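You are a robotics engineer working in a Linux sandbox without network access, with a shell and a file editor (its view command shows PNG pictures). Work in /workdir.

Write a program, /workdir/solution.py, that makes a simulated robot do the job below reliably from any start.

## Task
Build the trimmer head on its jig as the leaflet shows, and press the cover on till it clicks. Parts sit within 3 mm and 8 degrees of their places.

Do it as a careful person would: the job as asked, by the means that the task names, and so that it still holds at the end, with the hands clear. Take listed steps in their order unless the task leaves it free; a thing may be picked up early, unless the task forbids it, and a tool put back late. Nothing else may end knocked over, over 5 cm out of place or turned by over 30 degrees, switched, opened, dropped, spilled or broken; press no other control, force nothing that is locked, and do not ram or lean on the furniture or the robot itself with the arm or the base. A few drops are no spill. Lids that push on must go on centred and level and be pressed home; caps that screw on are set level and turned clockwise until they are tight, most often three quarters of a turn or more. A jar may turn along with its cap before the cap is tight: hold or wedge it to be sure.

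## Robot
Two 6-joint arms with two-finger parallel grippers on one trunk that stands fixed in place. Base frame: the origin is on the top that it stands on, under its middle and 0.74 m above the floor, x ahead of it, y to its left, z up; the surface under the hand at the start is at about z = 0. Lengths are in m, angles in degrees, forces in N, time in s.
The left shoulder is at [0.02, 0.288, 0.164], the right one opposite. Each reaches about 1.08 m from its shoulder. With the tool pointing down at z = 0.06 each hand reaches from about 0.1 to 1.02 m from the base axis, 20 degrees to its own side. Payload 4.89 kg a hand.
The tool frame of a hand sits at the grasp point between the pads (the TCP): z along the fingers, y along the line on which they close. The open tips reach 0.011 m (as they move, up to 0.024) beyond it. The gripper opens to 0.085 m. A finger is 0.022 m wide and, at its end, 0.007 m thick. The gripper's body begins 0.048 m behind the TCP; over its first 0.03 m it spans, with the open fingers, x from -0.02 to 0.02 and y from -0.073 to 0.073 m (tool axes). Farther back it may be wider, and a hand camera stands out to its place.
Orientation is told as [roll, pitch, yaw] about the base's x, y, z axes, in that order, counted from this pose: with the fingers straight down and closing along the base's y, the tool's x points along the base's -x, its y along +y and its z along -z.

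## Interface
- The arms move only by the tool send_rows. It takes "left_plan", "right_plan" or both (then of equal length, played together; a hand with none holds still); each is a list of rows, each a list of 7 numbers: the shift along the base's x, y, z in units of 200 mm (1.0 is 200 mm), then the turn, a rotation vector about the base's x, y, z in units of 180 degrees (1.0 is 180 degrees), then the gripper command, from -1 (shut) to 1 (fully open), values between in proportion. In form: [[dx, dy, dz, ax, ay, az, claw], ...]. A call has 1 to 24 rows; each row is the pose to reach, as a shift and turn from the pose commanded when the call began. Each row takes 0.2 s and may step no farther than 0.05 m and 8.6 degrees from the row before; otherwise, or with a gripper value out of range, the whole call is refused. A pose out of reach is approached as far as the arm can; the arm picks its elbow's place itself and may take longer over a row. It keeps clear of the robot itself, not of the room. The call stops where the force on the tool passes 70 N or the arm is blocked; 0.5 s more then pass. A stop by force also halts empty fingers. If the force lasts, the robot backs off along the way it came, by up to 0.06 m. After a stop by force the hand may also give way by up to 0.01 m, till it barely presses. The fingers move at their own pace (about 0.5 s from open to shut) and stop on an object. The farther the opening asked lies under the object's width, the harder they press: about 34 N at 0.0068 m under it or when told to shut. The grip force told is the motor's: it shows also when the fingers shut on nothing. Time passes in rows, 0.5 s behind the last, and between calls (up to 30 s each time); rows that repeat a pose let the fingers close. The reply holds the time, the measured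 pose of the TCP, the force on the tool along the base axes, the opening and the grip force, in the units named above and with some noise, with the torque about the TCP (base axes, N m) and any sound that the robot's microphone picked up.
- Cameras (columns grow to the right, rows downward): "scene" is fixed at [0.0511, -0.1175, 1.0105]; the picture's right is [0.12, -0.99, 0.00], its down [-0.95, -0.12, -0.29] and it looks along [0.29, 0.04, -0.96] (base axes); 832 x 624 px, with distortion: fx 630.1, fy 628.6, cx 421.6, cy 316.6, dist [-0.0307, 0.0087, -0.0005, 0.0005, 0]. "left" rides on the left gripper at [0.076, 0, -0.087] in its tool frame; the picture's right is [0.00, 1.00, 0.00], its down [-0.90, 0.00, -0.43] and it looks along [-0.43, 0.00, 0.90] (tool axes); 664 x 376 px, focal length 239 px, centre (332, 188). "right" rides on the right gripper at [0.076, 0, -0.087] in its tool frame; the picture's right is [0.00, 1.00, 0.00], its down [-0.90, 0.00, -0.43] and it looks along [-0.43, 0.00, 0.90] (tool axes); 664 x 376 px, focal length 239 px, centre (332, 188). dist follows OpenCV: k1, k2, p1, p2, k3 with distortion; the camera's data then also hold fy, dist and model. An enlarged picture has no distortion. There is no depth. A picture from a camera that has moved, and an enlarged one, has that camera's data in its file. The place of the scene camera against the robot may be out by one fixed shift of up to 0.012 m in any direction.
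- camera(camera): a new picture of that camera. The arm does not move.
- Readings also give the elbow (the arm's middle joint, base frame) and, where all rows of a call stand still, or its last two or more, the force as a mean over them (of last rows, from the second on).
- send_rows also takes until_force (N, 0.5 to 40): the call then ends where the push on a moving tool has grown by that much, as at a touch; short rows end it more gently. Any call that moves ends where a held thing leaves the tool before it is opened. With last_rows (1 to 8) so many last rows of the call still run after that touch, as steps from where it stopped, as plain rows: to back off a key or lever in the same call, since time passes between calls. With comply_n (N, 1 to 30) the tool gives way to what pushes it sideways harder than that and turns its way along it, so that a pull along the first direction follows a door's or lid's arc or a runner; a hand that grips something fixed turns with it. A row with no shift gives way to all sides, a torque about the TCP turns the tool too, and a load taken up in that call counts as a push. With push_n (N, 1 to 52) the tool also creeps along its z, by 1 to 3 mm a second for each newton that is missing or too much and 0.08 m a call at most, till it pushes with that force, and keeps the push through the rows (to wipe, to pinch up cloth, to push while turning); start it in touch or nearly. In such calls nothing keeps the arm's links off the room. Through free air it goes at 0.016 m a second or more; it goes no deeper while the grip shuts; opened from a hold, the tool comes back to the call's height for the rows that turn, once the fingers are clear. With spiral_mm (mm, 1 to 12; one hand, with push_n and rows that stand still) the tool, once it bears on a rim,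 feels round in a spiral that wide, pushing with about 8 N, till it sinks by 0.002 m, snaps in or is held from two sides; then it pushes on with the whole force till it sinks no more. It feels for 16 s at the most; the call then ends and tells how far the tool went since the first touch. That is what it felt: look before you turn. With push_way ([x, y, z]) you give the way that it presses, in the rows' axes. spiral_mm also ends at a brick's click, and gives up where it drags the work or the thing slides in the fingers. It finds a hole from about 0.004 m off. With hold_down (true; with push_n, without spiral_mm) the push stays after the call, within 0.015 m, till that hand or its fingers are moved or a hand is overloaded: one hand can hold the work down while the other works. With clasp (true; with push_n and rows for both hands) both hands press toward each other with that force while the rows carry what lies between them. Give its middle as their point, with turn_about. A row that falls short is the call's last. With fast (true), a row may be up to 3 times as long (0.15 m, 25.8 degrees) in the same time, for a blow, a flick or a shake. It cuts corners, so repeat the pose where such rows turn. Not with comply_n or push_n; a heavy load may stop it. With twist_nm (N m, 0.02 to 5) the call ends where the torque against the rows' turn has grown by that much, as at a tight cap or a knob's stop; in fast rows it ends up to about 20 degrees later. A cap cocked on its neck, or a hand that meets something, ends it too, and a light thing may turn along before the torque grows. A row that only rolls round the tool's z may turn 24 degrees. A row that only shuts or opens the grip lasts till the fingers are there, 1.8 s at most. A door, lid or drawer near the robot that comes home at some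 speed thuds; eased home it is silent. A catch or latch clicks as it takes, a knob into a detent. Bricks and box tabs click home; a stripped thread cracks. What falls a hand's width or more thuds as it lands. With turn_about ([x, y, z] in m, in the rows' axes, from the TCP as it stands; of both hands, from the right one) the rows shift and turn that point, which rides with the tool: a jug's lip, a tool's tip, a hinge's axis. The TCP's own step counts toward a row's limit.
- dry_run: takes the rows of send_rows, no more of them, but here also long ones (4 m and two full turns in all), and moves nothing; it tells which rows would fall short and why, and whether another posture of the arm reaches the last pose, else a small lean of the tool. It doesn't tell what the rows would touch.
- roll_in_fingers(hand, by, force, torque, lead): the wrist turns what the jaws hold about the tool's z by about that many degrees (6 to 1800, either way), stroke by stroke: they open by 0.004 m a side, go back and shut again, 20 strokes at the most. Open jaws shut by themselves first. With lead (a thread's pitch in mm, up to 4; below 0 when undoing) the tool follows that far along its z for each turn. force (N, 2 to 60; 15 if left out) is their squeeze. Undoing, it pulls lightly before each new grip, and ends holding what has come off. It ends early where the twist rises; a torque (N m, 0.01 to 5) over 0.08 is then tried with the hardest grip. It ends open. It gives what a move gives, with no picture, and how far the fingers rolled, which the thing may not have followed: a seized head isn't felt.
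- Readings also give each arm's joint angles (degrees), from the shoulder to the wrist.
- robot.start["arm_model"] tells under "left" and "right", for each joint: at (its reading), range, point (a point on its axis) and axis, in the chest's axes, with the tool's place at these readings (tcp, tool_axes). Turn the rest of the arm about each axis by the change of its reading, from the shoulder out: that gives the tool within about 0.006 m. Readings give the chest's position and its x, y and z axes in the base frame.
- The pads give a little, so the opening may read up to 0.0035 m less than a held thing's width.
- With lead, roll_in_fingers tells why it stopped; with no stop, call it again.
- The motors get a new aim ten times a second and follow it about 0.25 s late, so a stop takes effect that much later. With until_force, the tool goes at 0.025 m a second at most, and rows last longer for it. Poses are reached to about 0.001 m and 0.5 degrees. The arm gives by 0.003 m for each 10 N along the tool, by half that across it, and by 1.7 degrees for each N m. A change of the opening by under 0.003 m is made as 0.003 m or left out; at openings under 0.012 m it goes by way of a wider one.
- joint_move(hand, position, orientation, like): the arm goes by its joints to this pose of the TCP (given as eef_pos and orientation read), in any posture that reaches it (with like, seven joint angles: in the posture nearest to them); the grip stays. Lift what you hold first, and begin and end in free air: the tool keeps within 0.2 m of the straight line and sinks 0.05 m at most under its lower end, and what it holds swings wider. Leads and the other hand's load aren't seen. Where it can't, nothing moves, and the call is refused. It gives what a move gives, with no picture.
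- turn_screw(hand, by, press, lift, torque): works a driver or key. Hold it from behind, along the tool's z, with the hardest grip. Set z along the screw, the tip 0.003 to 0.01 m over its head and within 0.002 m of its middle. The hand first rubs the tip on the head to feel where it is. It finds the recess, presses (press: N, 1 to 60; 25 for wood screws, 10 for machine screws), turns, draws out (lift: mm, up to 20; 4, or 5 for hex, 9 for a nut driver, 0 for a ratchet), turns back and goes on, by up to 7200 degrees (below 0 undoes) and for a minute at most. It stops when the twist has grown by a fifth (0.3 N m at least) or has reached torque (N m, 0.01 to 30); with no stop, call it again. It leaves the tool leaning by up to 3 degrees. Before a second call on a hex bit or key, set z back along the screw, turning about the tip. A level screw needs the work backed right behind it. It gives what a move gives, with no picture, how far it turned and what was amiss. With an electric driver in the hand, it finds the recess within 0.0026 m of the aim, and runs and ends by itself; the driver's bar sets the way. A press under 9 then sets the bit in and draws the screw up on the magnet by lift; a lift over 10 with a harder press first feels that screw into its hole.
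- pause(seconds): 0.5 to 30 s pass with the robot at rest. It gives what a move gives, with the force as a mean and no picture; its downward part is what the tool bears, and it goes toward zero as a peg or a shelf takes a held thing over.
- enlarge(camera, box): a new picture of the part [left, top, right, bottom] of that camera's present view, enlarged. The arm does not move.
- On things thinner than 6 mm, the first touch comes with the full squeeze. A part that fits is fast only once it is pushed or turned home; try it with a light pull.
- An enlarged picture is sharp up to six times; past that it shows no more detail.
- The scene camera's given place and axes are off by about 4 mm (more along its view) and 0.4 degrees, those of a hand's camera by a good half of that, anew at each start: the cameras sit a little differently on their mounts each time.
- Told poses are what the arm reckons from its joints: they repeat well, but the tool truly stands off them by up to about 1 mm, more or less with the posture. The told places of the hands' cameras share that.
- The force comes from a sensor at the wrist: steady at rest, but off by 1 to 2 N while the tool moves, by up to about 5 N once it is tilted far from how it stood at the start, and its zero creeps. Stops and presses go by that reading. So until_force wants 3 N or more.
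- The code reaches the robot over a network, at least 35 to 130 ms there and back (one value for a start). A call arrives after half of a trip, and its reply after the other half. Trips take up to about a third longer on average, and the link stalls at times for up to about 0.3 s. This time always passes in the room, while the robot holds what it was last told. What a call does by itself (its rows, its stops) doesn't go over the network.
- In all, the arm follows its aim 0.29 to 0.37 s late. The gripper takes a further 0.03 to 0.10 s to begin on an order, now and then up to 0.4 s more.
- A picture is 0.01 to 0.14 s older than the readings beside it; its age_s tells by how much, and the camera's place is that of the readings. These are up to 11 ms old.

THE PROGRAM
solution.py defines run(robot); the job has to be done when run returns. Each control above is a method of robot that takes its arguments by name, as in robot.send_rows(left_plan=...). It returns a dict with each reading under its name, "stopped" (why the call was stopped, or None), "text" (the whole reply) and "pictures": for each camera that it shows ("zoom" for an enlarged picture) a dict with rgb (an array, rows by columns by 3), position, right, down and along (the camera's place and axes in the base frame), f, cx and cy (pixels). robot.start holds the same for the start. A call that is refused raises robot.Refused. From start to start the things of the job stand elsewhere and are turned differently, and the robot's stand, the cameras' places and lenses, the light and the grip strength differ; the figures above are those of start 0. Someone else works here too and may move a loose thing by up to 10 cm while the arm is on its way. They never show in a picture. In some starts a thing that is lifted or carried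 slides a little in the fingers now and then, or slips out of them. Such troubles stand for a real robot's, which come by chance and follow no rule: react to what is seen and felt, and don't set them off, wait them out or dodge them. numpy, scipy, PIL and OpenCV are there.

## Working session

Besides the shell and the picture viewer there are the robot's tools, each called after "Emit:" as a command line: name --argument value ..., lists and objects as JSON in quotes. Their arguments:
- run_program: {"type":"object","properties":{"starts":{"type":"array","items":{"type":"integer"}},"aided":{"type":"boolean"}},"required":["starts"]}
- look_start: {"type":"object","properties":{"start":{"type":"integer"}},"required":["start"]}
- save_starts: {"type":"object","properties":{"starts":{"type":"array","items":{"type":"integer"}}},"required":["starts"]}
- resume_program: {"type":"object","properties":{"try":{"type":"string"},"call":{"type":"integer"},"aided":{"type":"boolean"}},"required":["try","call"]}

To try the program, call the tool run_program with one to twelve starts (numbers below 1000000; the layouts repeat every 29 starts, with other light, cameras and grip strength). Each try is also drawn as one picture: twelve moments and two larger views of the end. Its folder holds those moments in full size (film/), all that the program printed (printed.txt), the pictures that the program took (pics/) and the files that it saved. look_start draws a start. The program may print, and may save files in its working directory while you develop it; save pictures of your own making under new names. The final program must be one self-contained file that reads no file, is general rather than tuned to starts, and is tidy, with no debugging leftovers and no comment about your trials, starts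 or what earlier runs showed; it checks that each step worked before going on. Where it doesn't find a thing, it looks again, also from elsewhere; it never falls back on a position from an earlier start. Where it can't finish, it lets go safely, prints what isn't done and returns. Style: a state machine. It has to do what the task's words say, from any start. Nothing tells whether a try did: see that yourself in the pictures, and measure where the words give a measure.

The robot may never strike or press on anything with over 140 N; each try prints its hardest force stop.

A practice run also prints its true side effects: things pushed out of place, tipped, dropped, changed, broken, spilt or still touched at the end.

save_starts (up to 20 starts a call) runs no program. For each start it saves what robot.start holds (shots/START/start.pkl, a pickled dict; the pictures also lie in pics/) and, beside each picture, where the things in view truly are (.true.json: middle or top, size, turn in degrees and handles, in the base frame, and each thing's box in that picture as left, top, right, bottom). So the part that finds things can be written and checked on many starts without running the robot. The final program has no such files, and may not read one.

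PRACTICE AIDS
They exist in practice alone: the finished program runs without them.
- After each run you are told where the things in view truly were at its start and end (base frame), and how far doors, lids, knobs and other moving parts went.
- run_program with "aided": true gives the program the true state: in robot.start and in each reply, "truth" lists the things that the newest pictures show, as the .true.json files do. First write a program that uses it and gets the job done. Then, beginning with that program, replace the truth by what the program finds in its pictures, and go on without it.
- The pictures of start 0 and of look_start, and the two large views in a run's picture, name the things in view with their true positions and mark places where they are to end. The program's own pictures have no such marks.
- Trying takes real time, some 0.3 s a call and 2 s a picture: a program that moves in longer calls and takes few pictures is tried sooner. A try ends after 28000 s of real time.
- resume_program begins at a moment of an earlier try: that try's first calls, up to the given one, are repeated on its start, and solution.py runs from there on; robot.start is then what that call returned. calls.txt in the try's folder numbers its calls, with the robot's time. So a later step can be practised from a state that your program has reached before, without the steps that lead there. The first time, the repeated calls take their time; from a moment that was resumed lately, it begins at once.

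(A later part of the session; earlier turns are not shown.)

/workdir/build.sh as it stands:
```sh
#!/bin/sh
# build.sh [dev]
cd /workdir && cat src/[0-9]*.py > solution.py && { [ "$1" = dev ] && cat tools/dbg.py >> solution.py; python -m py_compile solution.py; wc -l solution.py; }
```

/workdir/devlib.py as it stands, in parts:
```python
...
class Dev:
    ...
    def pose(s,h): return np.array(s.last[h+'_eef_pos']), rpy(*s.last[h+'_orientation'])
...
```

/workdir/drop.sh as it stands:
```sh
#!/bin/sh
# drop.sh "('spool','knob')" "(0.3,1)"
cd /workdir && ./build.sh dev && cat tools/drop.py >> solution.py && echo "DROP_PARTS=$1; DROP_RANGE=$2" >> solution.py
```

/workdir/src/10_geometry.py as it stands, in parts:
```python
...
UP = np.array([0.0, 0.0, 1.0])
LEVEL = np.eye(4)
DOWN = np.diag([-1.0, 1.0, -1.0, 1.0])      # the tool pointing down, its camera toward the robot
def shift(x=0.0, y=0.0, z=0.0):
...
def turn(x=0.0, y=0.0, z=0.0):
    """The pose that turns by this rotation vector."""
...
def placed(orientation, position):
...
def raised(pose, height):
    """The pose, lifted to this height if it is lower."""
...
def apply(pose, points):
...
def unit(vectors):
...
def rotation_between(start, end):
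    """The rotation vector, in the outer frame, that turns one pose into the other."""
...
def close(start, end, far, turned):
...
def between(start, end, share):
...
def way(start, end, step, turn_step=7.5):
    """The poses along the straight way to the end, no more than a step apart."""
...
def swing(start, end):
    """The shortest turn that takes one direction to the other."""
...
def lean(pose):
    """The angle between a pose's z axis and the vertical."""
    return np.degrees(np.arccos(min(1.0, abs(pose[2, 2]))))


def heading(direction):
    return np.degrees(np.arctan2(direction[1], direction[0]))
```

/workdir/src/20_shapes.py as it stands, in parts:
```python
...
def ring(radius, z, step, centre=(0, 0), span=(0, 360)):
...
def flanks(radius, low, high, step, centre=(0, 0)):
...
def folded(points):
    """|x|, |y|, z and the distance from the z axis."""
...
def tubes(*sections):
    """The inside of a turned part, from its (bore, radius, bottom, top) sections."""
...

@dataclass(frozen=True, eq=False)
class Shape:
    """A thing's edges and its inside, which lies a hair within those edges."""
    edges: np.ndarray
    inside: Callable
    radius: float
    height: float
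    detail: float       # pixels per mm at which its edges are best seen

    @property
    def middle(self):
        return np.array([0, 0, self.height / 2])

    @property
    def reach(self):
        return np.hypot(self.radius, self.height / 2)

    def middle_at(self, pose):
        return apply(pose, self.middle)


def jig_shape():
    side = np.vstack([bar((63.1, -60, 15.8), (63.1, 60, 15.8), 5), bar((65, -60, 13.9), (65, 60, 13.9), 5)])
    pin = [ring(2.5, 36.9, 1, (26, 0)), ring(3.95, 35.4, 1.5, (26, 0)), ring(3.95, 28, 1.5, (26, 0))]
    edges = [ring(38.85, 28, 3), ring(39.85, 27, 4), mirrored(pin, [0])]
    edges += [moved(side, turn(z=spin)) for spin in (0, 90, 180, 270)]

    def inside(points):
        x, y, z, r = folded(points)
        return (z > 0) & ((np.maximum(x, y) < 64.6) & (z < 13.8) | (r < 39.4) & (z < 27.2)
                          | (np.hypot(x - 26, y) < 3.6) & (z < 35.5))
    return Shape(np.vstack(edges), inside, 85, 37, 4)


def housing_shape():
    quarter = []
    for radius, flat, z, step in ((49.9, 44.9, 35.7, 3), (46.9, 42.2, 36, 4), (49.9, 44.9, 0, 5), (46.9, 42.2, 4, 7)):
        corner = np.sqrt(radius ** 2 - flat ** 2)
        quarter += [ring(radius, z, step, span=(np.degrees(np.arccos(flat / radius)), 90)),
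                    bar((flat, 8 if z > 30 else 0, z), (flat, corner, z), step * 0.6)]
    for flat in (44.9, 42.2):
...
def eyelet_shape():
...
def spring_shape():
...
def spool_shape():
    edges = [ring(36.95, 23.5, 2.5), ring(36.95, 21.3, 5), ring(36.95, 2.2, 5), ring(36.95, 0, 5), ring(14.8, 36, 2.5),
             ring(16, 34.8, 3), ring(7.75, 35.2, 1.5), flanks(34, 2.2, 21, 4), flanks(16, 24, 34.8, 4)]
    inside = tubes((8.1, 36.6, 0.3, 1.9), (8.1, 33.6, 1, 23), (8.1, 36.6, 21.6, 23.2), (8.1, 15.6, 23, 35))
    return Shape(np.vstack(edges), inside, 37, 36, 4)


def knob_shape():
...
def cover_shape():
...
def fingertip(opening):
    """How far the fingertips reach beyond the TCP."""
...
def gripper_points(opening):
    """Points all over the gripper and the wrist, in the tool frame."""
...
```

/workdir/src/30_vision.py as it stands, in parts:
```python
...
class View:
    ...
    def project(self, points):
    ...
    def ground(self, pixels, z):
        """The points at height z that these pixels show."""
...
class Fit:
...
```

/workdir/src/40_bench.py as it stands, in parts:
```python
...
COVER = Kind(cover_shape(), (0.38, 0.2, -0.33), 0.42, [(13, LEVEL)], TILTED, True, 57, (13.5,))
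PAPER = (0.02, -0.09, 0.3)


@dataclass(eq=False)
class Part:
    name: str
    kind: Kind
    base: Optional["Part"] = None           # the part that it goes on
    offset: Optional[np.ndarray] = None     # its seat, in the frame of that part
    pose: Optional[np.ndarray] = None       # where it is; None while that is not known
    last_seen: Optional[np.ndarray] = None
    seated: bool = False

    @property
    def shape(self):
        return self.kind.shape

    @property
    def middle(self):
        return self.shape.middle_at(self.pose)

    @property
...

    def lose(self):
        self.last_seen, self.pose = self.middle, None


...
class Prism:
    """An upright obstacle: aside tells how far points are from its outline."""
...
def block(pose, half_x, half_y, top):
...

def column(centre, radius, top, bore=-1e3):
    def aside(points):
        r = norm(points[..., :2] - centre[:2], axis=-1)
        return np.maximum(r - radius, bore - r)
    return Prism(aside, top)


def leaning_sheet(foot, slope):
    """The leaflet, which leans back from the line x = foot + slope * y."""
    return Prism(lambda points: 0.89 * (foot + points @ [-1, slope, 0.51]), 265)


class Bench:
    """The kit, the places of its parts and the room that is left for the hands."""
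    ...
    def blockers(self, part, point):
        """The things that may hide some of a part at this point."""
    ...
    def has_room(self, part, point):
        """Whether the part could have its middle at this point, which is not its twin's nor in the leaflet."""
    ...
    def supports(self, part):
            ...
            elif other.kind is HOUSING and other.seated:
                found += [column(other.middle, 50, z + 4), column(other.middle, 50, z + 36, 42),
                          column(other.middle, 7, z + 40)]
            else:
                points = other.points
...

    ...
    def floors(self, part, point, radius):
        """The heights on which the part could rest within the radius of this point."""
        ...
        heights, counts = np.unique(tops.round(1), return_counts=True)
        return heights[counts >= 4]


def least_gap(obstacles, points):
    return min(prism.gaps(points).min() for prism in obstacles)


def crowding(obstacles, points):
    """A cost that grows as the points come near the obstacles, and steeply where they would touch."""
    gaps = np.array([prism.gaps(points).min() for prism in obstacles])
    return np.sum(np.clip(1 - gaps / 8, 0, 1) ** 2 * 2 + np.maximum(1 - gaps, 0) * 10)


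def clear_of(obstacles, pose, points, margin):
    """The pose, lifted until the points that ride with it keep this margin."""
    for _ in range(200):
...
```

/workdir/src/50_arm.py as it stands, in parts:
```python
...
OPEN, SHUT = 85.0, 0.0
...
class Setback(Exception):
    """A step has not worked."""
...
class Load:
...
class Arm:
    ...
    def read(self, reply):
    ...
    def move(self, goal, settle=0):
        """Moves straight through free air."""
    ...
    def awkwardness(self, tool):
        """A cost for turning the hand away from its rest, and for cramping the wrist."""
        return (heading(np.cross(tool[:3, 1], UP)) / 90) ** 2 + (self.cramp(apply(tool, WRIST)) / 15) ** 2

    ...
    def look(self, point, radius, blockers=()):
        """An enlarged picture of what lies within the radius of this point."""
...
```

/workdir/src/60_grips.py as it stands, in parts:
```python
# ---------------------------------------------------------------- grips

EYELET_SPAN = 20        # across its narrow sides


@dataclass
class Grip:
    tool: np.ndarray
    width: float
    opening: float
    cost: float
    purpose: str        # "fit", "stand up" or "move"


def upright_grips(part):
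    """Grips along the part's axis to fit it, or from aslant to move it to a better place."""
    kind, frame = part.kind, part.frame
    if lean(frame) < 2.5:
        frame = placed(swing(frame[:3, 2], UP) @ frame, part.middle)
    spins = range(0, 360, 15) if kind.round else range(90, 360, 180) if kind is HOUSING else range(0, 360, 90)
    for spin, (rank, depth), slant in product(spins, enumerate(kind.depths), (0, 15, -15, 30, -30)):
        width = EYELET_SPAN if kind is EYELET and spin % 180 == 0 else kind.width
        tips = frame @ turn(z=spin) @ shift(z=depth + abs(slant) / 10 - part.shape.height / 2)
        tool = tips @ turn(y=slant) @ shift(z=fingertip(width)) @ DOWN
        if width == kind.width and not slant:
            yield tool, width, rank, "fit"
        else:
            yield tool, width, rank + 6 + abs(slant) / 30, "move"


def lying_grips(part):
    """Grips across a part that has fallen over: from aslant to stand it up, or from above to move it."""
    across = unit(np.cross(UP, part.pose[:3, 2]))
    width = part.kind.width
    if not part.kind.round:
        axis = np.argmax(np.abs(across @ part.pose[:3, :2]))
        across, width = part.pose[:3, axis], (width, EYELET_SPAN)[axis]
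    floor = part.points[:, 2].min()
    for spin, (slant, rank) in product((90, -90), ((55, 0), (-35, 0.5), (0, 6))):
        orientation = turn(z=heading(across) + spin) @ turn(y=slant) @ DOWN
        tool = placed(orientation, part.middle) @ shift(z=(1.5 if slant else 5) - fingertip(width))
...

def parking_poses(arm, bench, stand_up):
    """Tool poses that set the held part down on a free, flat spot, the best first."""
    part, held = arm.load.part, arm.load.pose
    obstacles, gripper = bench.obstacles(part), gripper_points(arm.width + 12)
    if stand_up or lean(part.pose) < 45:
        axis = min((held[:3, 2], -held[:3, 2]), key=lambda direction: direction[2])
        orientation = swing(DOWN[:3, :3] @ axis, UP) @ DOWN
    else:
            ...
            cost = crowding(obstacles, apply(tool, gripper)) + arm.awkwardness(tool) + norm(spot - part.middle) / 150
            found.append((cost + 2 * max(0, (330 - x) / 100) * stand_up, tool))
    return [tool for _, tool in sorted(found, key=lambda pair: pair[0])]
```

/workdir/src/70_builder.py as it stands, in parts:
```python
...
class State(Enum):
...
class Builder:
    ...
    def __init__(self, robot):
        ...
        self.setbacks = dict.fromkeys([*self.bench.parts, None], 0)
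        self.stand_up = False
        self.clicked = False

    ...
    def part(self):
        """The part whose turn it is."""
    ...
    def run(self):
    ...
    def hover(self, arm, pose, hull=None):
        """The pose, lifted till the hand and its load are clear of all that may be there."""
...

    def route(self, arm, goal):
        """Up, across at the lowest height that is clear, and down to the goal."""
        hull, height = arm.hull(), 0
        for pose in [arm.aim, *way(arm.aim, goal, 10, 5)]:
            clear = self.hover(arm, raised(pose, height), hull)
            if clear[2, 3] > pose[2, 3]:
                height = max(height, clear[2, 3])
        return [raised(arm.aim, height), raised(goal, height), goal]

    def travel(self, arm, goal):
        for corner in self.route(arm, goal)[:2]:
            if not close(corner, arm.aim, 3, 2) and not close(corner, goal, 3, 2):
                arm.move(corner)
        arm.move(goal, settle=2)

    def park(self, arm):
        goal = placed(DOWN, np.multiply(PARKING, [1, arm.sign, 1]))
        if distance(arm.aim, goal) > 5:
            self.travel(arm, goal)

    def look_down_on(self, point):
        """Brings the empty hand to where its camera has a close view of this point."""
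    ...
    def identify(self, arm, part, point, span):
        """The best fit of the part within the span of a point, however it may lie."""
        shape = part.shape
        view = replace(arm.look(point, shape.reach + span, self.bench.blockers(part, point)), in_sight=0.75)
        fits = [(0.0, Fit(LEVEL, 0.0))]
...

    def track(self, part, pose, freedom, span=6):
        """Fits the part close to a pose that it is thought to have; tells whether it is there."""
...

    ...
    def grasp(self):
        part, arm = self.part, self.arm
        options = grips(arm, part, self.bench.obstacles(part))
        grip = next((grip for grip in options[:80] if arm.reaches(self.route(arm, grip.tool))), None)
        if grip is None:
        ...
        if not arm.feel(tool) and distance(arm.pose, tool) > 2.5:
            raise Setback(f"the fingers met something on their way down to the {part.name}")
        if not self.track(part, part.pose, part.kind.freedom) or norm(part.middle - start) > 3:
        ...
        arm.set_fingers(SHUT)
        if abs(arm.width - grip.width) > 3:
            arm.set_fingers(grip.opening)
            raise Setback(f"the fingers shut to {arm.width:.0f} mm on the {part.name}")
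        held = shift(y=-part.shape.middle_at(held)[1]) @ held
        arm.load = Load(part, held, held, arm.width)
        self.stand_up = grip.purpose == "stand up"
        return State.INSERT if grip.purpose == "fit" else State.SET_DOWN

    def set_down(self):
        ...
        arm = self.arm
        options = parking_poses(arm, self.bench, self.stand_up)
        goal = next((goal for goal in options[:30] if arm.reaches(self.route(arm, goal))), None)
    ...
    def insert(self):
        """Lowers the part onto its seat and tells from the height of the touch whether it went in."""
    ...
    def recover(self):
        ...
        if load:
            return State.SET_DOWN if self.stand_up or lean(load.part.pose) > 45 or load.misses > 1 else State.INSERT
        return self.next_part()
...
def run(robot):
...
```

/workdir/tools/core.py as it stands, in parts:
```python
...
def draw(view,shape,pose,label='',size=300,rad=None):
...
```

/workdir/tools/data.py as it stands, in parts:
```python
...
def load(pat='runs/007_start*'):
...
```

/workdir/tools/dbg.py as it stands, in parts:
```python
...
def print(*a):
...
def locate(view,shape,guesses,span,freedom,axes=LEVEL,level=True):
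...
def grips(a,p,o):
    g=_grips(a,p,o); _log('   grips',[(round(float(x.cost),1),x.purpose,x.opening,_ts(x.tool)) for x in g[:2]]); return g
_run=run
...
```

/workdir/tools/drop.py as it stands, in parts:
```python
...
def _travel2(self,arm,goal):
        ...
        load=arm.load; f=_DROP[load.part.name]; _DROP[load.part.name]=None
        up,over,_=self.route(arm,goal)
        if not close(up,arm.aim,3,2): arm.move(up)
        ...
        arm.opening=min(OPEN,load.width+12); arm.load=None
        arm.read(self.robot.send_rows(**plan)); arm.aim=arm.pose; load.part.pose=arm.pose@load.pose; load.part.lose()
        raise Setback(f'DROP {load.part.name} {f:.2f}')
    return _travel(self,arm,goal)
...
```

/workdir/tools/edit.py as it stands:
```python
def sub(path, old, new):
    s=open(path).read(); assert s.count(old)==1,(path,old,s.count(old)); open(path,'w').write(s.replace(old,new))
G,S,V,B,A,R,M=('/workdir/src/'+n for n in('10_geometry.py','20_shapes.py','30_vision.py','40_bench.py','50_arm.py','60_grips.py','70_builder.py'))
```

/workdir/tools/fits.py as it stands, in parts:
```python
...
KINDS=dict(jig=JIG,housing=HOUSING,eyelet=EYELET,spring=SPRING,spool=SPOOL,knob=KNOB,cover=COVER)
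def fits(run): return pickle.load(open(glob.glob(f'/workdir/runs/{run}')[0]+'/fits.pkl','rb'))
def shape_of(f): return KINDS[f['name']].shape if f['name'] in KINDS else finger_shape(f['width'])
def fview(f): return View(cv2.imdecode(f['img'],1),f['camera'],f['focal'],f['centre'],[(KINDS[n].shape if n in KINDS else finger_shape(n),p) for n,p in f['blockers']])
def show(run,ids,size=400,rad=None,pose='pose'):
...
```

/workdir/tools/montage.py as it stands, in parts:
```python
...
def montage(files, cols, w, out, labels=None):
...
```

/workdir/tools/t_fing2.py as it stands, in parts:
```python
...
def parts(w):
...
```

```bash
cd /workdir && cat tools/fits.py | head -40; for s in 0 2 3 9 12 16; do echo == $s; grep -E "fit#|grips" runs/014_start$s/log.txt | tail -4 | cut -c1-190; done
```

```text
exec(open('/workdir/tools/core.py').read())
import pickle
KINDS=dict(jig=JIG,housing=HOUSING,eyelet=EYELET,spring=SPRING,spool=SPOOL,knob=KNOB,cover=COVER)
def fits(run): return pickle.load(open(glob.glob(f'/workdir/runs/{run}')[0]+'/fits.pkl','rb'))
def shape_of(f): return KINDS[f['name']].shape if f['name'] in KINDS else finger_shape(f['width'])
def fview(f): return View(cv2.imdecode(f['img'],1),f['camera'],f['focal'],f['centre'],[(KINDS[n].shape if n in KINDS else finger_shape(n),p) for n,p in f['blockers']])
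def show(run,ids,size=400,rad=None,pose='pose'):
    F=fits(run)
    return [draw(fview(F[i]),shape_of(F[i]),F[i]['pose'] if pose=='pose' else F[i]['guesses'][0],f"{run[-4:]} #{i} {F[i]['who']} {F[i]['score']:.2f}",size,rad) for i in ids]
if __name__=='__main__' and len(sys.argv)>2 and sys.argv[0].endswith('fits.py'):
    ims=[]
    for a in sys.argv[1:]:
        if '_' in a: run=a
        else: ims+=show(run,[int(a.rstrip('g'))],pose='guess' if a.endswith('g') else 'pose')
    montage(ims,min(4,len(ims)),401,'/workdir/scratch/m2.png')
== 0
 512.1    fit#269 identify spool 0.53 mid[ 466.5 -155.9   40.1] lean 0.5 yaw 0.0 d[ 1.7  0.8 12. ]
 512.1    fit#270 identify spool 0.44 mid[ 465.6 -156.1   38.7] lean 0.7 yaw -0.0 d[-1.7  1.4 20.7]
 512.1    fit#271 identify spool 0.49 mid[ 465.5 -155.8   39.3] lean 0.1 yaw -0.0 d[ 0.8 -5.3 11.2]
 523.4    fit#272 identify spool 0.26 mid[ 466.  -156.    20.5] lean 3.7 yaw 0.1 d[-5.7 -0.1 -7.6]
== 2
 476.1    fit#370 identify spool 0.13 mid[348.9  48.7  27.9] lean 12.1 yaw -0.7 d[-24.3  15.9  -0.2]
 476.1    fit#371 identify spool 0.18 mid[348.2  61.4  44.2] lean 8.8 yaw -0.2 d[-23.4  14.7   0.1]
 476.1    fit#372 identify spool 0.10 mid[401.1  74.7  54.7] lean 4.8 yaw 0.1 d[31.2 14.2 -5.3]
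 476.1    fit#373 identify spool 0.15 mid[349.8  97.5  82.2] lean 3.2 yaw -0.0 d[-16.9   9.3  -9.8]
== 3
 378.6    fit#131 track eyelet 0.22 mid[371.3  -0.1  61.9] lean 1.6 yaw 90.2 d[-4.  -6.  -0.9]
 378.6    fit#132 identify eyelet 0.61 mid[378.9  26.8  47.5] lean 88.7 yaw 20.3 d[ 2.7  0.3 -5.8]
 378.6    grips [(82.5, 'stand up', 40, '[389.9  19.6  69.7] rv[ 44.4 -13.3 140.9]'), (93.9, 'move', 33, '[378.9  26.8  67.8] rv[  0.    0.  -33.3]')]
 383.4    fit#133 track eyelet 0.75 mid[378.5  26.9  48.2] lean 89.7 yaw -9.1 d[-0.4  0.1  0.8]
== 9
 635.0    fit#274 identify cover 0.59 mid[361.  -73.9  54.9] lean 42.6 yaw -2.6 d[-35.3  17.1  32.1]
 635.0    fit#275 identify cover 0.59 mid[361.  -73.9  55. ] lean 42.6 yaw -2.6 d[-28.8  23.7  16.2]
 642.0    fit#276 identify cover 0.18 mid[365.8 -66.9  21.5] lean 14.0 yaw -0.2 d[-9.1  6.8 -1.3]
 642.0    fit#277 identify cover 0.18 mid[364.3 -67.2  32.9] lean 17.5 yaw -0.2 d[-3.8  6.7 -5.9]
== 12
 586.1    fit#262 identify eyelet 0.13 mid[431.5  38.2  36.6] lean 0.2 yaw 153.9 d[-39.  -32.6  -0. ]
 628.0    fit#263 identify eyelet 0.30 mid[265.4  -6.6   5.4] lean 85.3 yaw 1.2 d[ -1.2 -15.3  -5.6]
 628.0    fit#264 identify eyelet 0.31 mid[261.9  -6.2  15. ] lean 84.4 yaw 4.7 d[ -0.3 -15.   -5.6]
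 628.0    fit#265 identify eyelet 0.25 mid[256.3  -6.4  35.2] lean 88.3 yaw -117.6 d[  3.1 -15.4  -5.6]
== 16
 426.5    fit#97 identify eyelet 0.61 mid[354.6  21.   53.5] lean 0.6 yaw 83.5 d[0.1 0.3 0.6]
 426.5    fit#98 identify eyelet 0.32 mid[347.3  37.   79.4] lean 86.3 yaw 82.9 d[ 6.7 15.7 -5.5]
 426.5    grips [(55.2, 'move', 40, '[354.6  21.   72.8] rv[-0.  -0.  83.5]'), (55.5, 'move', 40, '[354.6  21.   72.8] rv[  0.   -0.  -96.5]')]
 433.4    fit#99 track eyelet 0.77 mid[354.3  20.6  53.9] lean 0.4 yaw 83.8 d[-0.4 -0.4  0.4]
```

```bash
cd /workdir && cat > scratch/v.py <<'E'
exec(open('/workdir/tools/fits.py').read())
ims=show('014_start0',[272],rad=70)+show('014_start9',[274],rad=90)+show('014_start3',[133],rad=50)+show('014_start16',[99],rad=50)
F=fits('014_start2'); ids=[i for i,f in enumerate(F) if f['name']=='spool' and f['t']>334 and norm(shape_of(f).middle_at(f['guesses'][0])[:2]-[370,-29])<45]
print(ids[:12],[round(F[i]['score'],2) for i in ids[:12]])
ims+=show('014_start2',ids[:1],rad=90)
F=fits('014_start12'); ids=[i for i,f in enumerate(F) if f['name']=='eyelet' and f['t']>262 and f['who']=='identify' and norm(shape_of(f).middle_at(f['pose'])[:2]-[342,58])<12 and f['score']>0.4]
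print(ids[:12],[round(F[i]['score'],2) for i in ids[:12]])
ims+=show('014_start12',ids[1:2],rad=40)
montage(ims,3,401,'/workdir/scratch/m2.png')
E
python scratch/v.py
```

```text
[120, 121, 122, 130, 135, 140, 141, 142, 151, 152, 155, 160] [0.23, 0.23, 0.2, 0.15, 0.14, 0.21, 0.21, 0.11, 0.17, 0.26, 0.15, 0.18]
[255] [0.41]
```

View /workdir/scratch/m2.png

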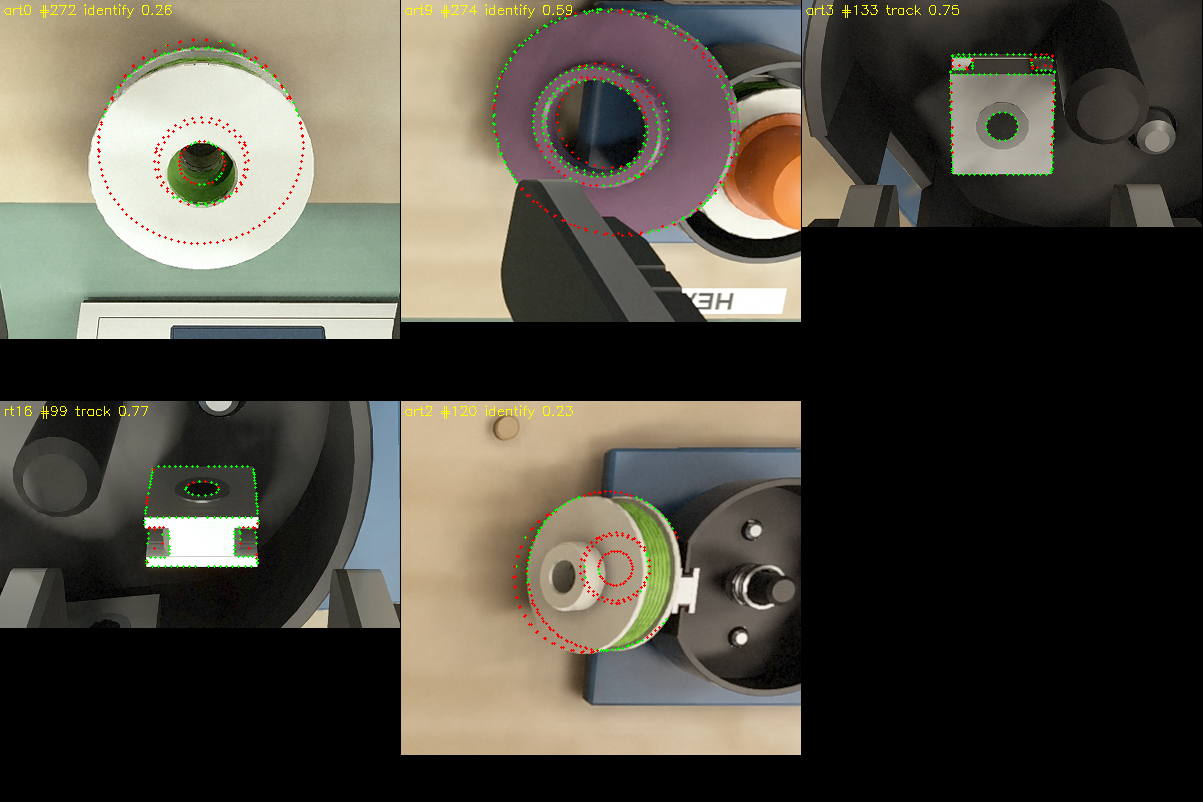

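```bash
cd /workdir && mkdir -p old && cp -r src old/src_013 && python - <<'E'
exec(open('/workdir/tools/edit.py').read())
sub(G,'''    """The angle between a pose's z axis and the vertical."""
    return np.degrees(np.arccos(min(1.0, abs(pose[2, 2]))))
''','''    """The angle between a pose's z axis and the way up."""
    return np.degrees(np.arccos(np.clip(pose[2, 2], -1, 1)))
''')
sub(S,'''ring(16, 34.8, 3), ring(7.75, 35.2, 1.5), flanks(34, 2.2, 21, 4), flanks(16, 24, 34.8, 4)]
    inside = tubes((8.1, 36.6, 0.3, 1.9), (8.1, 33.6, 1, 23),''','''ring(16, 34.8, 3), ring(7.75, 35.2, 1.5), ring(11.25, 0, 1.5), flanks(34, 2.2, 21, 4),
             flanks(16, 24, 34.8, 4)]
    inside = tubes((11.6, 36.6, 0.3, 1.9), (11.6, 33.6, 1, 23),''')
src=open(B).read()
a=src.index('@dataclass(frozen=True, eq=False)\nclass Kind'); b=src.index('PAPER = ')
src=src[:a]+'''@dataclass(frozen=True, eq=False)
class Kind:
    """What is known about a kind of part."""
    shape: Shape
    colour: Optional[tuple]     # log red/green, blue/green and brightness; None for bare metal
    sure: float                 # the score from which a fit is believed
    rests: list                 # (height of its middle, orientation) for each way that it may lie
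    freedom: tuple              # how far it may be from such a rest
    round: bool = True
    width: float = 0            # across the place where it is held
    depths: tuple = ()          # heights of the fingertips over its bottom, the best first
    tilts: tuple = ()           # how far it may lean after a fall

    @property
    def small(self):
        """The small parts are of bare metal and the same either way up."""
        return self.colour is None

    @cached_property
    def tumbles(self):
        """Like the rests, for the ways that it may lie after a fall."""
        rolls = (0, 90) if self.small else (0,) if self.round else range(0, 180, 20)
        spins = range(0, 360, 15 if self.small else 30)
        points = self.shape.edges[:, :3] - self.shape.middle
        turns = [turn(z=spin) @ turn(x=tilt) @ turn(z=roll) for spin, tilt, roll in product(spins, self.tilts, rolls)]
        return [(-apply(orientation, points)[:, 2].min(), orientation) for orientation in turns]


def spun(height, orientation, step, until=180):
    return [(height, turn(z=spin) @ orientation) for spin in range(0, until, step)]


FIXED, FLAT, TILTED = (30, 30, 0.5, 0.3, 0.3, 30), (30, 30, 0.5, 2, 2, 30), (30, 30, 6, 12, 12, 30)
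EYELET_RESTS = spun(11, LEVEL, 10) + spun(10, turn(x=90), 10) + spun(5.4, turn(y=90), 10)
SPRING_RESTS = spun(10, LEVEL, 60, 360) + [rest for roll in (0, 120, 240)
                                           for rest in spun(10.4, turn(y=90) @ turn(z=roll), 15)]
JIG = Kind(jig_shape(), (-0.25, 0.24, -0.26), 0.45, spun(18.5, turn(z=-90), 10), FIXED, round=False)
HOUSING = Kind(housing_shape(), (0.04, -0.05, -1.0), 0.45, spun(20, LEVEL, 10), TILTED, round=False,
               width=14, depths=(15,), tilts=(25,))
EYELET = Kind(eyelet_shape(), None, 0.45, EYELET_RESTS, FLAT, round=False,
              width=10, depths=(6, 11.5), tilts=(22, 45, 68))
SPRING = Kind(spring_shape(), None, 0.35, SPRING_RESTS, FLAT, width=21, depths=(6, 11.5), tilts=(22, 45, 68))
SPOOL = Kind(spool_shape(), (0.02, -0.11, 0.4), 0.48, [(18, LEVEL)], TILTED,
             width=32, depths=(25,), tilts=(25, 45, 70, 90, 140, 170))
KNOB = Kind(knob_shape(), (0.67, -0.83, 0.0), 0.45, [(15, LEVEL)], TILTED,
            width=42, depths=(7, 12), tilts=(25, 50, 75, 100, 170))
COVER = Kind(cover_shape(), (0.38, 0.2, -0.33), 0.42, [(13, LEVEL)], TILTED, width=57, depths=(13.5,), tilts=(25, 45))
'''+src[b:]
open(B,'w').write(src)
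sub(B,'''    seated: bool = False

''','''    fallen: bool = False
    seated: bool = False

''')
sub(B,'''def leaning_sheet(''','''def housing_wall(pose):
    def aside(points):
        x, _, _, r = folded(apply(inv(pose), points))
        return np.maximum(r - 50, np.minimum(46.9 - r, 42.2 - x))
    return Prism(aside, pose[2, 3] + 36)


def leaning_sheet(''')
sub(B,'''def column(centre, radius, top, bore=-1e3):
    def aside(points):
        r = norm(points[..., :2] - centre[:2], axis=-1)
        return np.maximum(r - radius, bore - r)
    return Prism(aside, top)
''','''def column(centre, radius, top):
    return Prism(lambda points: norm(points[..., :2] - centre[:2], axis=-1) - radius, top)
''')
sub(B,'''                found += [column(other.middle, 50, z + 4), column(other.middle, 50, z + 36, 42),
                          column(other.middle, 7, z + 40)]
''','''                found += [column(other.middle, 50, z + 4), housing_wall(pose), column(other.middle, 7, z + 40)]
            elif other.kind is EYELET and other.seated:
                found.append(block(pose, 5.4, 10, z + 23))
''')
sub(B,'''        return heights[counts >= 4]
''','''        return heights[counts >= 4]

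    def find(self, view, part, point, span, rests, freedom):
        """The best fit of the part within the span of a point, lying in one of these ways on what is there."""
        shape, fits = part.shape, [(0.0, Fit(LEVEL, 0.0))]
        for floor in [BOARD_TOP] if part.kind is JIG else self.floors(part, point, span):
            guesses = [placed(orientation, view.ground(view.project(point), floor + height)) @ shift(*-shape.middle)
                       for height, orientation in rests]
            fit = locate(view, shape, guesses, span, freedom)
            middle = shape.middle_at(fit.pose)
            if self.has_room(part, middle):
                afloat_or_sunk = part.kind.small and floor != self.floors(part, middle, 5).max()
                fits.append((fit.score - 0.1 * afloat_or_sunk, fit))
        return max(fits, key=lambda pair: pair[0])[1]
''')
sub(B,'''PAPER = (0.02, -0.09, 0.3)
''','''PAPER = (0.02, -0.09, 0.3)
BOARD_TOP = 10
''')
src=open(M).read()
a=src.index('        shape = part.shape\n        view = replace(arm.look(point'); b=src.index('    def track(')
src=src[:a]+'''        bench, kind = self.bench, part.kind
        view = replace(arm.look(point, part.shape.reach + span, bench.blockers(part, point)), in_sight=0.75)
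        fits = [bench.find(view, part, point, span, kind.rests, kind.freedom)]
        if part.fallen and fits[0].score < kind.sure + 0.12:
            askew = bench.find(view, part, point, span, kind.tumbles, TILTED)
            fits.append(Fit(askew.pose, askew.score - (0.1 if kind.small else 0.02)))
        return max(fits, key=lambda fit: fit.score)

'''+src[b:]
open(M,'w').write(src)
sub(A,'''                load.part.lose()
''','''                load.part.fallen = True
                load.part.lose()
''')
sub('/workdir/tools/drop.py','load.part.lose()','load.part.fallen=True; load.part.lose()')
E
cat > scratch/t.py <<'E'
exec(open('/workdir/tools/fits.py').read())
import time
ims=[]
def test(run,i,floors,pt=None):
    f=fits(run)[i]; K=KINDS[f['name']]; v=replace(fview(f),in_sight=.75); S=K.shape
    pt=S.middle_at(f['guesses'][0]); t=time.time(); res=[]
    for fl in floors:
        g=[placed(o,v.ground(v.project(pt),fl+h))@shift(*-S.middle) for h,o in K.tumbles]
        res.append(locate(v,S,g,f['span'],TILTED))
    r=max(res,key=lambda x:x.score)
    print(run,i,f['name'],'was %.2f'%f['score'],[round(x.score,2) for x in res],S.middle_at(r.pose),'lean %.0f'%lean(r.pose),'%.1fs'%(time.time()-t))
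    ims.append(draw(v,S,r.pose,f'{run[-3:]} {i} {r.score:.2f}',300,S.reach*1.6))
test('014_start0',272,[10]); test('014_start0',269,[10]); test('014_start9',276,[10,26]); test('014_start2',120,[10,26])
F=fits('014_start12'); ids=[i for i,f in enumerate(F) if f['name']=='eyelet' and f['t']>262 and f['who']=='identify' and norm(EYELET.shape.middle_at(f['guesses'][0])[:2]-[342,58])<20]
print([(i,round(F[i]['score'],2),round(F[i]['t'])) for i in ids])
test('014_start12',255,[42])
for i in ids[:12:4]: test('014_start12',i,[42])
montage(ims,4,301,'/workdir/scratch/m2.png')
E
python scratch/t.py
```

```text
014_start0 272 spool was 0.26 [0.74] [ 466.01 -155.84   27.18] lean 180 0.5s
014_start0 269 spool was 0.53 [0.74] [ 466.52 -155.94   27.31] lean 180 1.0s
014_start9 276 cover was 0.18 [0.64, 0.63] [361.33 -73.85  56.18] lean 43 2.2s
014_start2 120 spool was 0.23 [0.61, 0.61] [369.56 -30.46  53.36] lean 63 2.7s
[]
014_start12 255 eyelet was 0.41 [0.46] [331.41  60.09  58.79] lean 29 4.3s
```

View /workdir/scratch/m2.png

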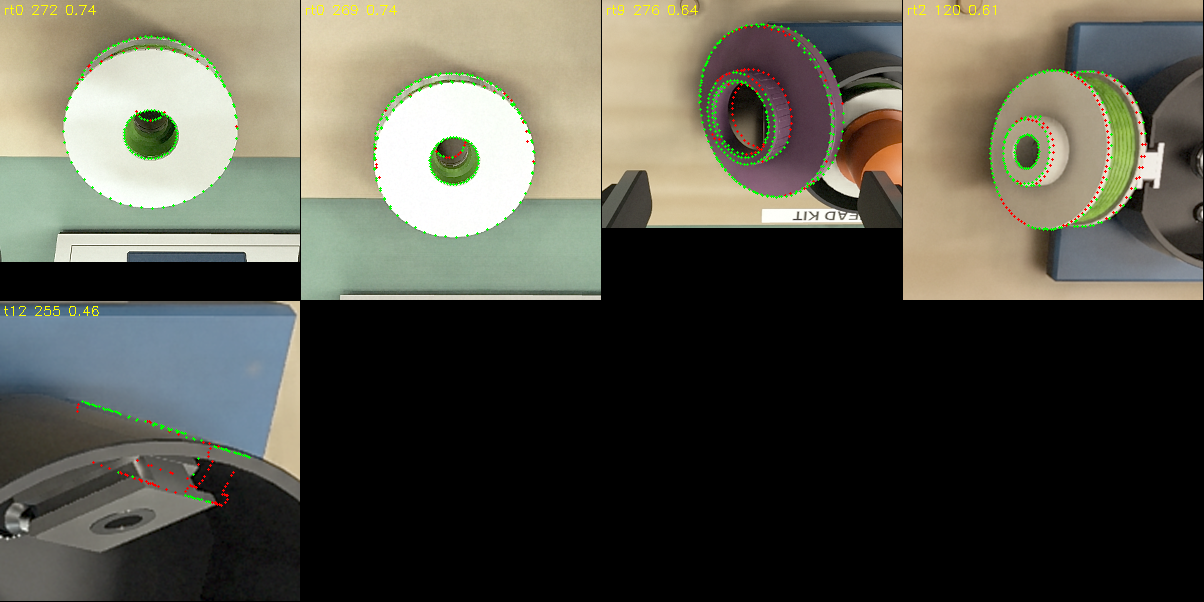

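```bash
cd /workdir && python - <<'E'
exec(open('/workdir/tools/edit.py').read())
src=open(R).read()
b=src.index('def parking_poses')
src='''# ---------------------------------------------------------------- grips

SLANTS = (0, 15, -15, 30, -30)      # of the tool, about the line on which the fingers close
TOPPLED = 50                        # a part that leans more than this has to be stood up first


class Purpose(Enum):
    FIT = auto()
    MOVE = auto()
    STAND_UP = auto()


@dataclass
class Grip:
    tool: np.ndarray
    width: float
    purpose: Purpose
    cost: float
    opening: float = OPEN


def grip_with_tips_at(tips, width, purpose, cost):
    return Grip(tips @ shift(z=-fingertip(width)), width, purpose, cost)


def upright_grips(part):
    """Grips along the part's axis to fit it, or from a little aslant to move it."""
    kind, frame = part.kind, part.frame
    if lean(frame) < 2.5:
        frame = placed(swing(frame[:3, 2], UP) @ frame, part.middle)
    spins = range(0, 360, 15) if kind.round else (90, 270)
    for spin, (rank, depth), slant in product(spins, enumerate(kind.depths), SLANTS):
        tips = frame @ turn(z=spin) @ shift(z=depth + abs(slant) / 10 - part.shape.height / 2) @ turn(y=slant) @ DOWN
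        cost = rank + 20 * max(0, abs(tips[2, 1]) - 0.25) + (6 + abs(slant) / 30 if slant else 0)
        yield grip_with_tips_at(tips, kind.width, Purpose.MOVE if slant else Purpose.FIT, cost)


def turning_grips(part):
    """Grips from aslant across a toppled part, which stand it up, or lay it on its side if it is upside down."""
    axis, upside_down = part.pose[:3, 2], lean(part.pose) > 135
    across = unit(np.cross(UP, axis))
    if not part.kind.round:
        across = part.pose[:3, np.argmax(np.abs(across @ part.pose[:3, :2]))]
    width, height, depth = part.kind.girth or (round(np.ptp(part.points @ across)), part.shape.height / 2, 1.5)
    spins = range(0, 360, 30) if lean(part.pose) > 165 else (90, -90)
    for spin, slant in product(spins, (55, -35)):
        orientation = turn(z=heading(across) + spin) @ turn(y=slant) @ DOWN
        tips = placed(orientation, apply(part.pose, height * UP)) @ shift(z=depth)
        tips = raised(tips, part.points[:, 2].min() + 6.2)
        if upside_down or part.kind.small or tips[:3, 2] @ axis < -0.45:
            yield grip_with_tips_at(tips, width, Purpose.MOVE if upside_down else Purpose.STAND_UP, 0.5 * (slant < 0))


def clearing_grips(part):
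    """Grips any way round that fetch a small part from a tight spot; it may turn as the fingers shut."""
    for spin, slant, aside in product(range(0, 360, 15), SLANTS, (0, 6, -6)):
        tips = placed(turn(z=spin) @ turn(y=slant) @ DOWN, part.middle - 3 * UP) @ shift(x=aside)
        width = round(np.ptp(part.points @ tips[:3, 1]))
        yield grip_with_tips_at(tips, width, Purpose.MOVE, 5 + width / 5 + abs(aside) / 4 + abs(slant) / 30)


def grips(arm, part, obstacles):
    """The ways to take the part, each with the opening that suits it, the best first."""
    found = list(upright_grips(part) if lean(part.pose) < TOPPLED else turning_grips(part))
    found += clearing_grips(part) if part.kind.small else []
    for grip in found:
        options = []
        for tightness, spare in enumerate((20, 13, 8)):
            opening = min(OPEN, grip.width + spare)
            swept = apply(grip.tool, np.vstack([gripper_points(grip.width), gripper_points(opening)]))
            options.append((crowding(obstacles, swept) + 0.6 * tightness, opening))
        cost, grip.opening = min(options)
        grip.cost += cost + arm.awkwardness(grip.tool)
    return sorted(found, key=lambda grip: grip.cost)


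'''+src[b:]
open(R,'w').write(src)
sub(R,'''def parking_poses(arm, bench, stand_up):
    """Tool poses that set the held part down on a free, flat spot, the best first."""
    part, held = arm.load.part, arm.load.pose
    obstacles, gripper = bench.obstacles(part), gripper_points(arm.width + 12)
    if stand_up or lean(part.pose) < 45:
''','''def parking_poses(arm, bench):
    """Tool poses that set the held part down on a free, flat spot, the best first."""
    part, held = arm.load.part, arm.load.pose
    obstacles, gripper = bench.obstacles(part), gripper_points(min(OPEN, arm.width + 12))
    if arm.load.upright:
''')
sub(R,'''            found.append((cost + 2 * max(0, (330 - x) / 100) * stand_up, tool))''','''            found.append((cost + max(0, 330 - x) * (1 + tool[2, 2]) / 15, tool))''')
sub(A,'''    width: float
    misses: int = 0     # how often''','''    width: float
    fits: bool          # whether it is held so that it can go on its seat
    upright: bool       # whether it is to be set down upright, or else on its side
    misses: int = 0     # how often''')
sub(B,'''    tilts: tuple = ()           # how far it may lean after a fall
''','''    tilts: tuple = ()           # how far it may lean after a fall
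    girth: tuple = ()           # width and height at which it is held from the side, and how deep
''')
sub(B,'''tilts=(25, 45, 70, 90, 140, 170))''','''tilts=(25, 45, 70, 90, 140, 170), girth=(74, 12, 12))''')
sub(B,'''tilts=(25, 50, 75, 100, 170))''','''tilts=(25, 50, 75, 100, 170), girth=(42, 17, 4))''')
sub(M,'''        self.stand_up = False
''','''        self.blocked = []       # tool poses to which the fingers did not get down
''')
sub(M,'''        options = grips(arm, part, self.bench.obstacles(part))
''','''        options = [grip for grip in grips(arm, part, self.bench.obstacles(part))
                   if not any(close(grip.tool, tool, 3, 10) for tool in self.blocked)]
''')
sub(M,'''            raise Setback(f"the fingers met something''','''            self.blocked.append(tool)
            raise Setback(f"the fingers met something''')
sub(M,'''        if abs(arm.width - grip.width) > 3:
''','''        if not (7 if grip.purpose is Purpose.MOVE else grip.width - 3) < arm.width < grip.width + 3:
''')
sub(M,'''        arm.load = Load(part, held, held, arm.width)
        self.stand_up = grip.purpose == "stand up"
        return State.INSERT if grip.purpose == "fit" else State.SET_DOWN
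''','''        arm.load = Load(part, held, held, arm.width, fits=grip.purpose is Purpose.FIT,
                        upright=grip.purpose is Purpose.STAND_UP or lean(part.pose) < TOPPLED)
        return State.INSERT if arm.load.fits else State.SET_DOWN
''')
sub(M,'''parking_poses(arm, self.bench, self.stand_up)''','''parking_poses(arm, self.bench)''')
sub(M,'''            return State.SET_DOWN if self.stand_up or lean(load.part.pose) > 45 or load.misses > 1 else State.INSERT''','''            return State.INSERT if load.fits and load.misses < 2 else State.SET_DOWN''')
sub('/workdir/tools/dbg.py','x.purpose,','x.purpose.name,')
E
cat > scratch/t.py <<'E'
exec(open('/workdir/tools/fits.py').read())
import time
class FA(Arm):
    def __init__(s,sign): s.sign=sign; s.foot=np.array([60,420.*sign,0])
def ts(T): return f"{T[:3,3]} rv{rotation_between(DOWN,T)}"
def case(idx,pose,seated,sign=1,jig=(375,0)):
    b=Bench(); b.jig.pose=shift(*jig,10)
    for p in b.parts[:seated]: p.pose=p.seat; p.seated=True
    p=b.parts[idx]; p.pose=pose@shift(*-p.shape.middle); t=time.time()
    g=grips(FA(sign),p,b.obstacles(p))
    print(p.name,len(g),'%.1fs'%(time.time()-t))
    for x in g[:2]: print('   %.1f'%x.cost,x.purpose.name,x.width,x.opening,ts(x.tool))
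case(2,shift(354.3,20.6,53.5)@turn(z=83.8),2)
case(2,shift(378.5,-23,47.6)@turn(z=10)@turn(y=90),2)
case(2,shift(342,8,55)@turn(y=-30),2)
case(1,shift(277,369,21)@turn(z=42),1,jig=(325,100))
case(1,shift(300,200,21)@turn(z=42),1)
case(1,shift(300,200,15.4)@turn(z=42)@turn(y=90),1)
case(1,shift(300,200,20)@turn(z=42)@turn(x=90),1)
case(3,shift(300,-200,20.4)@turn(z=42)@turn(y=90),3,-1)
case(4,shift(370,-80,53)@turn(x=63),4,-1)
case(4,shift(466,-156,28)@turn(x=179),4,-1)
case(5,shift(366,-156,34)@turn(x=100),5,-1)
case(6,shift(361,-74,56)@turn(x=43),6,-1)
E
python scratch/t.py
```

```text
second eyelet 380 0.8s
   21.7 MOVE 22 30 [357.3   15.4   74.74] rv[  0.   0. -60.]
   23.1 MOVE 22 30 [357.3   15.4   74.74] rv[  0.   0. 120.]
second eyelet 364 0.8s
   14.2 MOVE 24 32 [378.5  -23.    68.73] rv[  0.   0. -75.]
   14.3 MOVE 25 33 [378.5  -23.    68.67] rv[ 0.  0. 90.]
second eyelet 380 0.8s
   15.8 MOVE 24 32 [353.63   4.88  73.76] rv[  1.96  14.91 -14.91]
   18.3 MOVE 24 32 [358.67   3.53  69.9 ] rv[  3.93  29.83 -14.65]
first eyelet 380 0.7s
   6.5 FIT 10 30 [277.  369.   40.5] rv[  0.   0. -48.]
   7.1 MOVE 10 30 [281.24 364.29  41.16] rv[  6.28  14.11 -47.72]
first eyelet 380 0.7s
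   0.4 FIT 10 30 [300.  200.   40.5] rv[  0.   0. -48.]
   1.3 FIT 10 30 [300. 200.  46.] rv[  0.   0. -48.]
first eyelet 364 0.6s
   10.4 MOVE 21 41 [300.   200.    36.68] rv[ 0.  0. 45.]
   10.8 MOVE 23 43 [300.   200.    36.59] rv[  0.   0. -45.]
first eyelet 364 0.6s
   7.5 MOVE 11 31 [300.  200.   41.5] rv[  0.   0. -45.]
   8.3 MOVE 14 34 [300.   200.    41.48] rv[  0.   0. -60.]
spring 364 0.9s
   5.7 STAND_UP 18 38 [ 309.76 -191.21   39.15] rv[ -41.83  -16.06 -132.67]
   6.7 STAND_UP 18 38 [ 313.94 -187.45   33.53] rv[-20.13  52.44  38.67]
spool 2 0.0s
   1.0 STAND_UP 74 85.0 [370.   -77.2   52.06] rv[ 42.89  42.89 -82.39]
   1.5 STAND_UP 74 85.0 [370.   -76.43  52.82] rv[ 27.41 -27.41  86.94]
spool 24 0.1s
   0.5 MOVE 74 85.0 [ 464.22 -155.9    36.54] rv[  0. -35.   0.]
   0.6 MOVE 74 85.0 [ 464.46 -156.79   36.54] rv[  9.16 -34.19  29.05]
knob 1 0.0s
   1.0 STAND_UP 42 62 [ 366.   -173.02   44.19] rv[ 42.89  42.89 -82.39]
cover 120 0.3s
   0.8 FIT 57 77 [361.   -87.78  70.77] rv[ 36.57 -28.06  71.24]
   0.8 FIT 57 77 [361.   -87.78  70.77] rv[ 36.57  28.06 -71.24]
```

```bash
cd /workdir && python - <<'E'
exec(open('/workdir/tools/edit.py').read())
sub(G,'''def heading(direction):
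    return np.degrees(np.arctan2(direction[1], direction[0]))
''','''def heading(direction):
    return np.degrees(np.arctan2(direction[1], direction[0]))


def yaw(tool):
    """How far the line on which the fingers close is turned from its rest."""
    return heading(np.cross(tool[:3, 1], UP))
''')
sub(A,'''(heading(np.cross(tool[:3, 1], UP)) / 90) ** 2''','''(yaw(tool) / 90) ** 2''')
sub(B,'''    def lose(self):
''','''    def extent(self, direction):
        """The width of a small part along this direction."""
        return round(np.ptp(self.points @ direction) + 2 * self.shape.edges[:, 6].max())

    def lose(self):
''')
sub(R,'''(round(np.ptp(part.points @ across)), part.shape.height / 2, 1.5)''','''(part.extent(across), part.shape.height / 2, 1.5)''')
sub(R,'''width = round(np.ptp(part.points @ tips[:3, 1]))''','''width = part.extent(tips[:3, 1])''')
sub(R,'''        tips = raised(tips, part.points[:, 2].min() + 6.2)
''','''        tips = raised(tips, part.points[:, 2].min() + 1.5 + PAD_HALF_WIDTH * np.sin(np.radians(abs(slant))))
''')
sub(R,'''TOPPLED = 50 ''','''PAD_HALF_WIDTH = 11
TOPPLED = 50 ''')
sub(R,'''            found.append((cost + max(0, 330 - x) * (1 + tool[2, 2]) / 15, tool))''','''            lengthwise = abs((tool @ held)[0, 2])       # a part that lies along x is hard to stand up
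            found.append((cost + 3 * lengthwise, tool))''')
src=open(M).read()
a=src.index('    def route('); b=src.index('    def park(')
src=src[:a]+'''    def route(self, arm, goal):
        """Up, across at the lowest height that is clear, and down to the goal. A wide turn goes
        by way of the hand's rest, since the other way round leads past the wrist's stop."""
        corners = [arm.aim, goal]
        if abs(yaw(goal) - yaw(arm.aim)) > 170:
            corners.insert(1, placed(DOWN, between(arm.aim, goal, 0.5)[:3, 3]))
        hull, height = arm.hull(), 0
        for start, end in zip(corners, corners[1:]):
            for pose in [start, *way(start, end, 10, 5)]:
                clear = self.hover(arm, raised(pose, height), hull)
                if clear[2, 3] > pose[2, 3]:
                    height = max(height, clear[2, 3])
        return [raised(corner, height) for corner in corners] + [goal]

    def travel(self, arm, goal):
        for corner in self.route(arm, goal)[:-1]:
            if not close(corner, arm.aim, 3, 2) and not close(corner, goal, 3, 2):
                arm.move(corner)
        arm.move(goal, settle=2)

'''+src[b:]
open(M,'w').write(src)
sub('/workdir/tools/drop.py','up,over,_=self.route(arm,goal)','up,*_,over,_=self.route(arm,goal)')
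E
python scratch/t.py | sed -n '16,24p'; ./drop.sh "('second','spring','spool','knob','cover')" "(0.6,1.0)"
```

```text
first eyelet 364 0.7s
   1.5 STAND_UP 20 40 [313.89 212.51  34.46] rv[-20.13  52.44  38.67]
   2.0 STAND_UP 20 40 [290.27 191.24  37.73] rv[ 12.82 -33.4   40.66]
first eyelet 364 0.7s
   1.6 STAND_UP 11 31 [312.61 186.    34.56] rv[ 22.99  51.65 -44.17]
   7.5 MOVE 11 31 [300.  200.   41.5] rv[  0.   0. -45.]
spring 364 0.9s
   1.1 STAND_UP 20 40 [ 313.89 -187.49   35.64] rv[-20.13  52.44  38.67]
   5.7 STAND_UP 20 40 [ 309.73 -191.24   39.1 ] rv[ -41.83  -16.06 -132.67]
1424 solution.py
```

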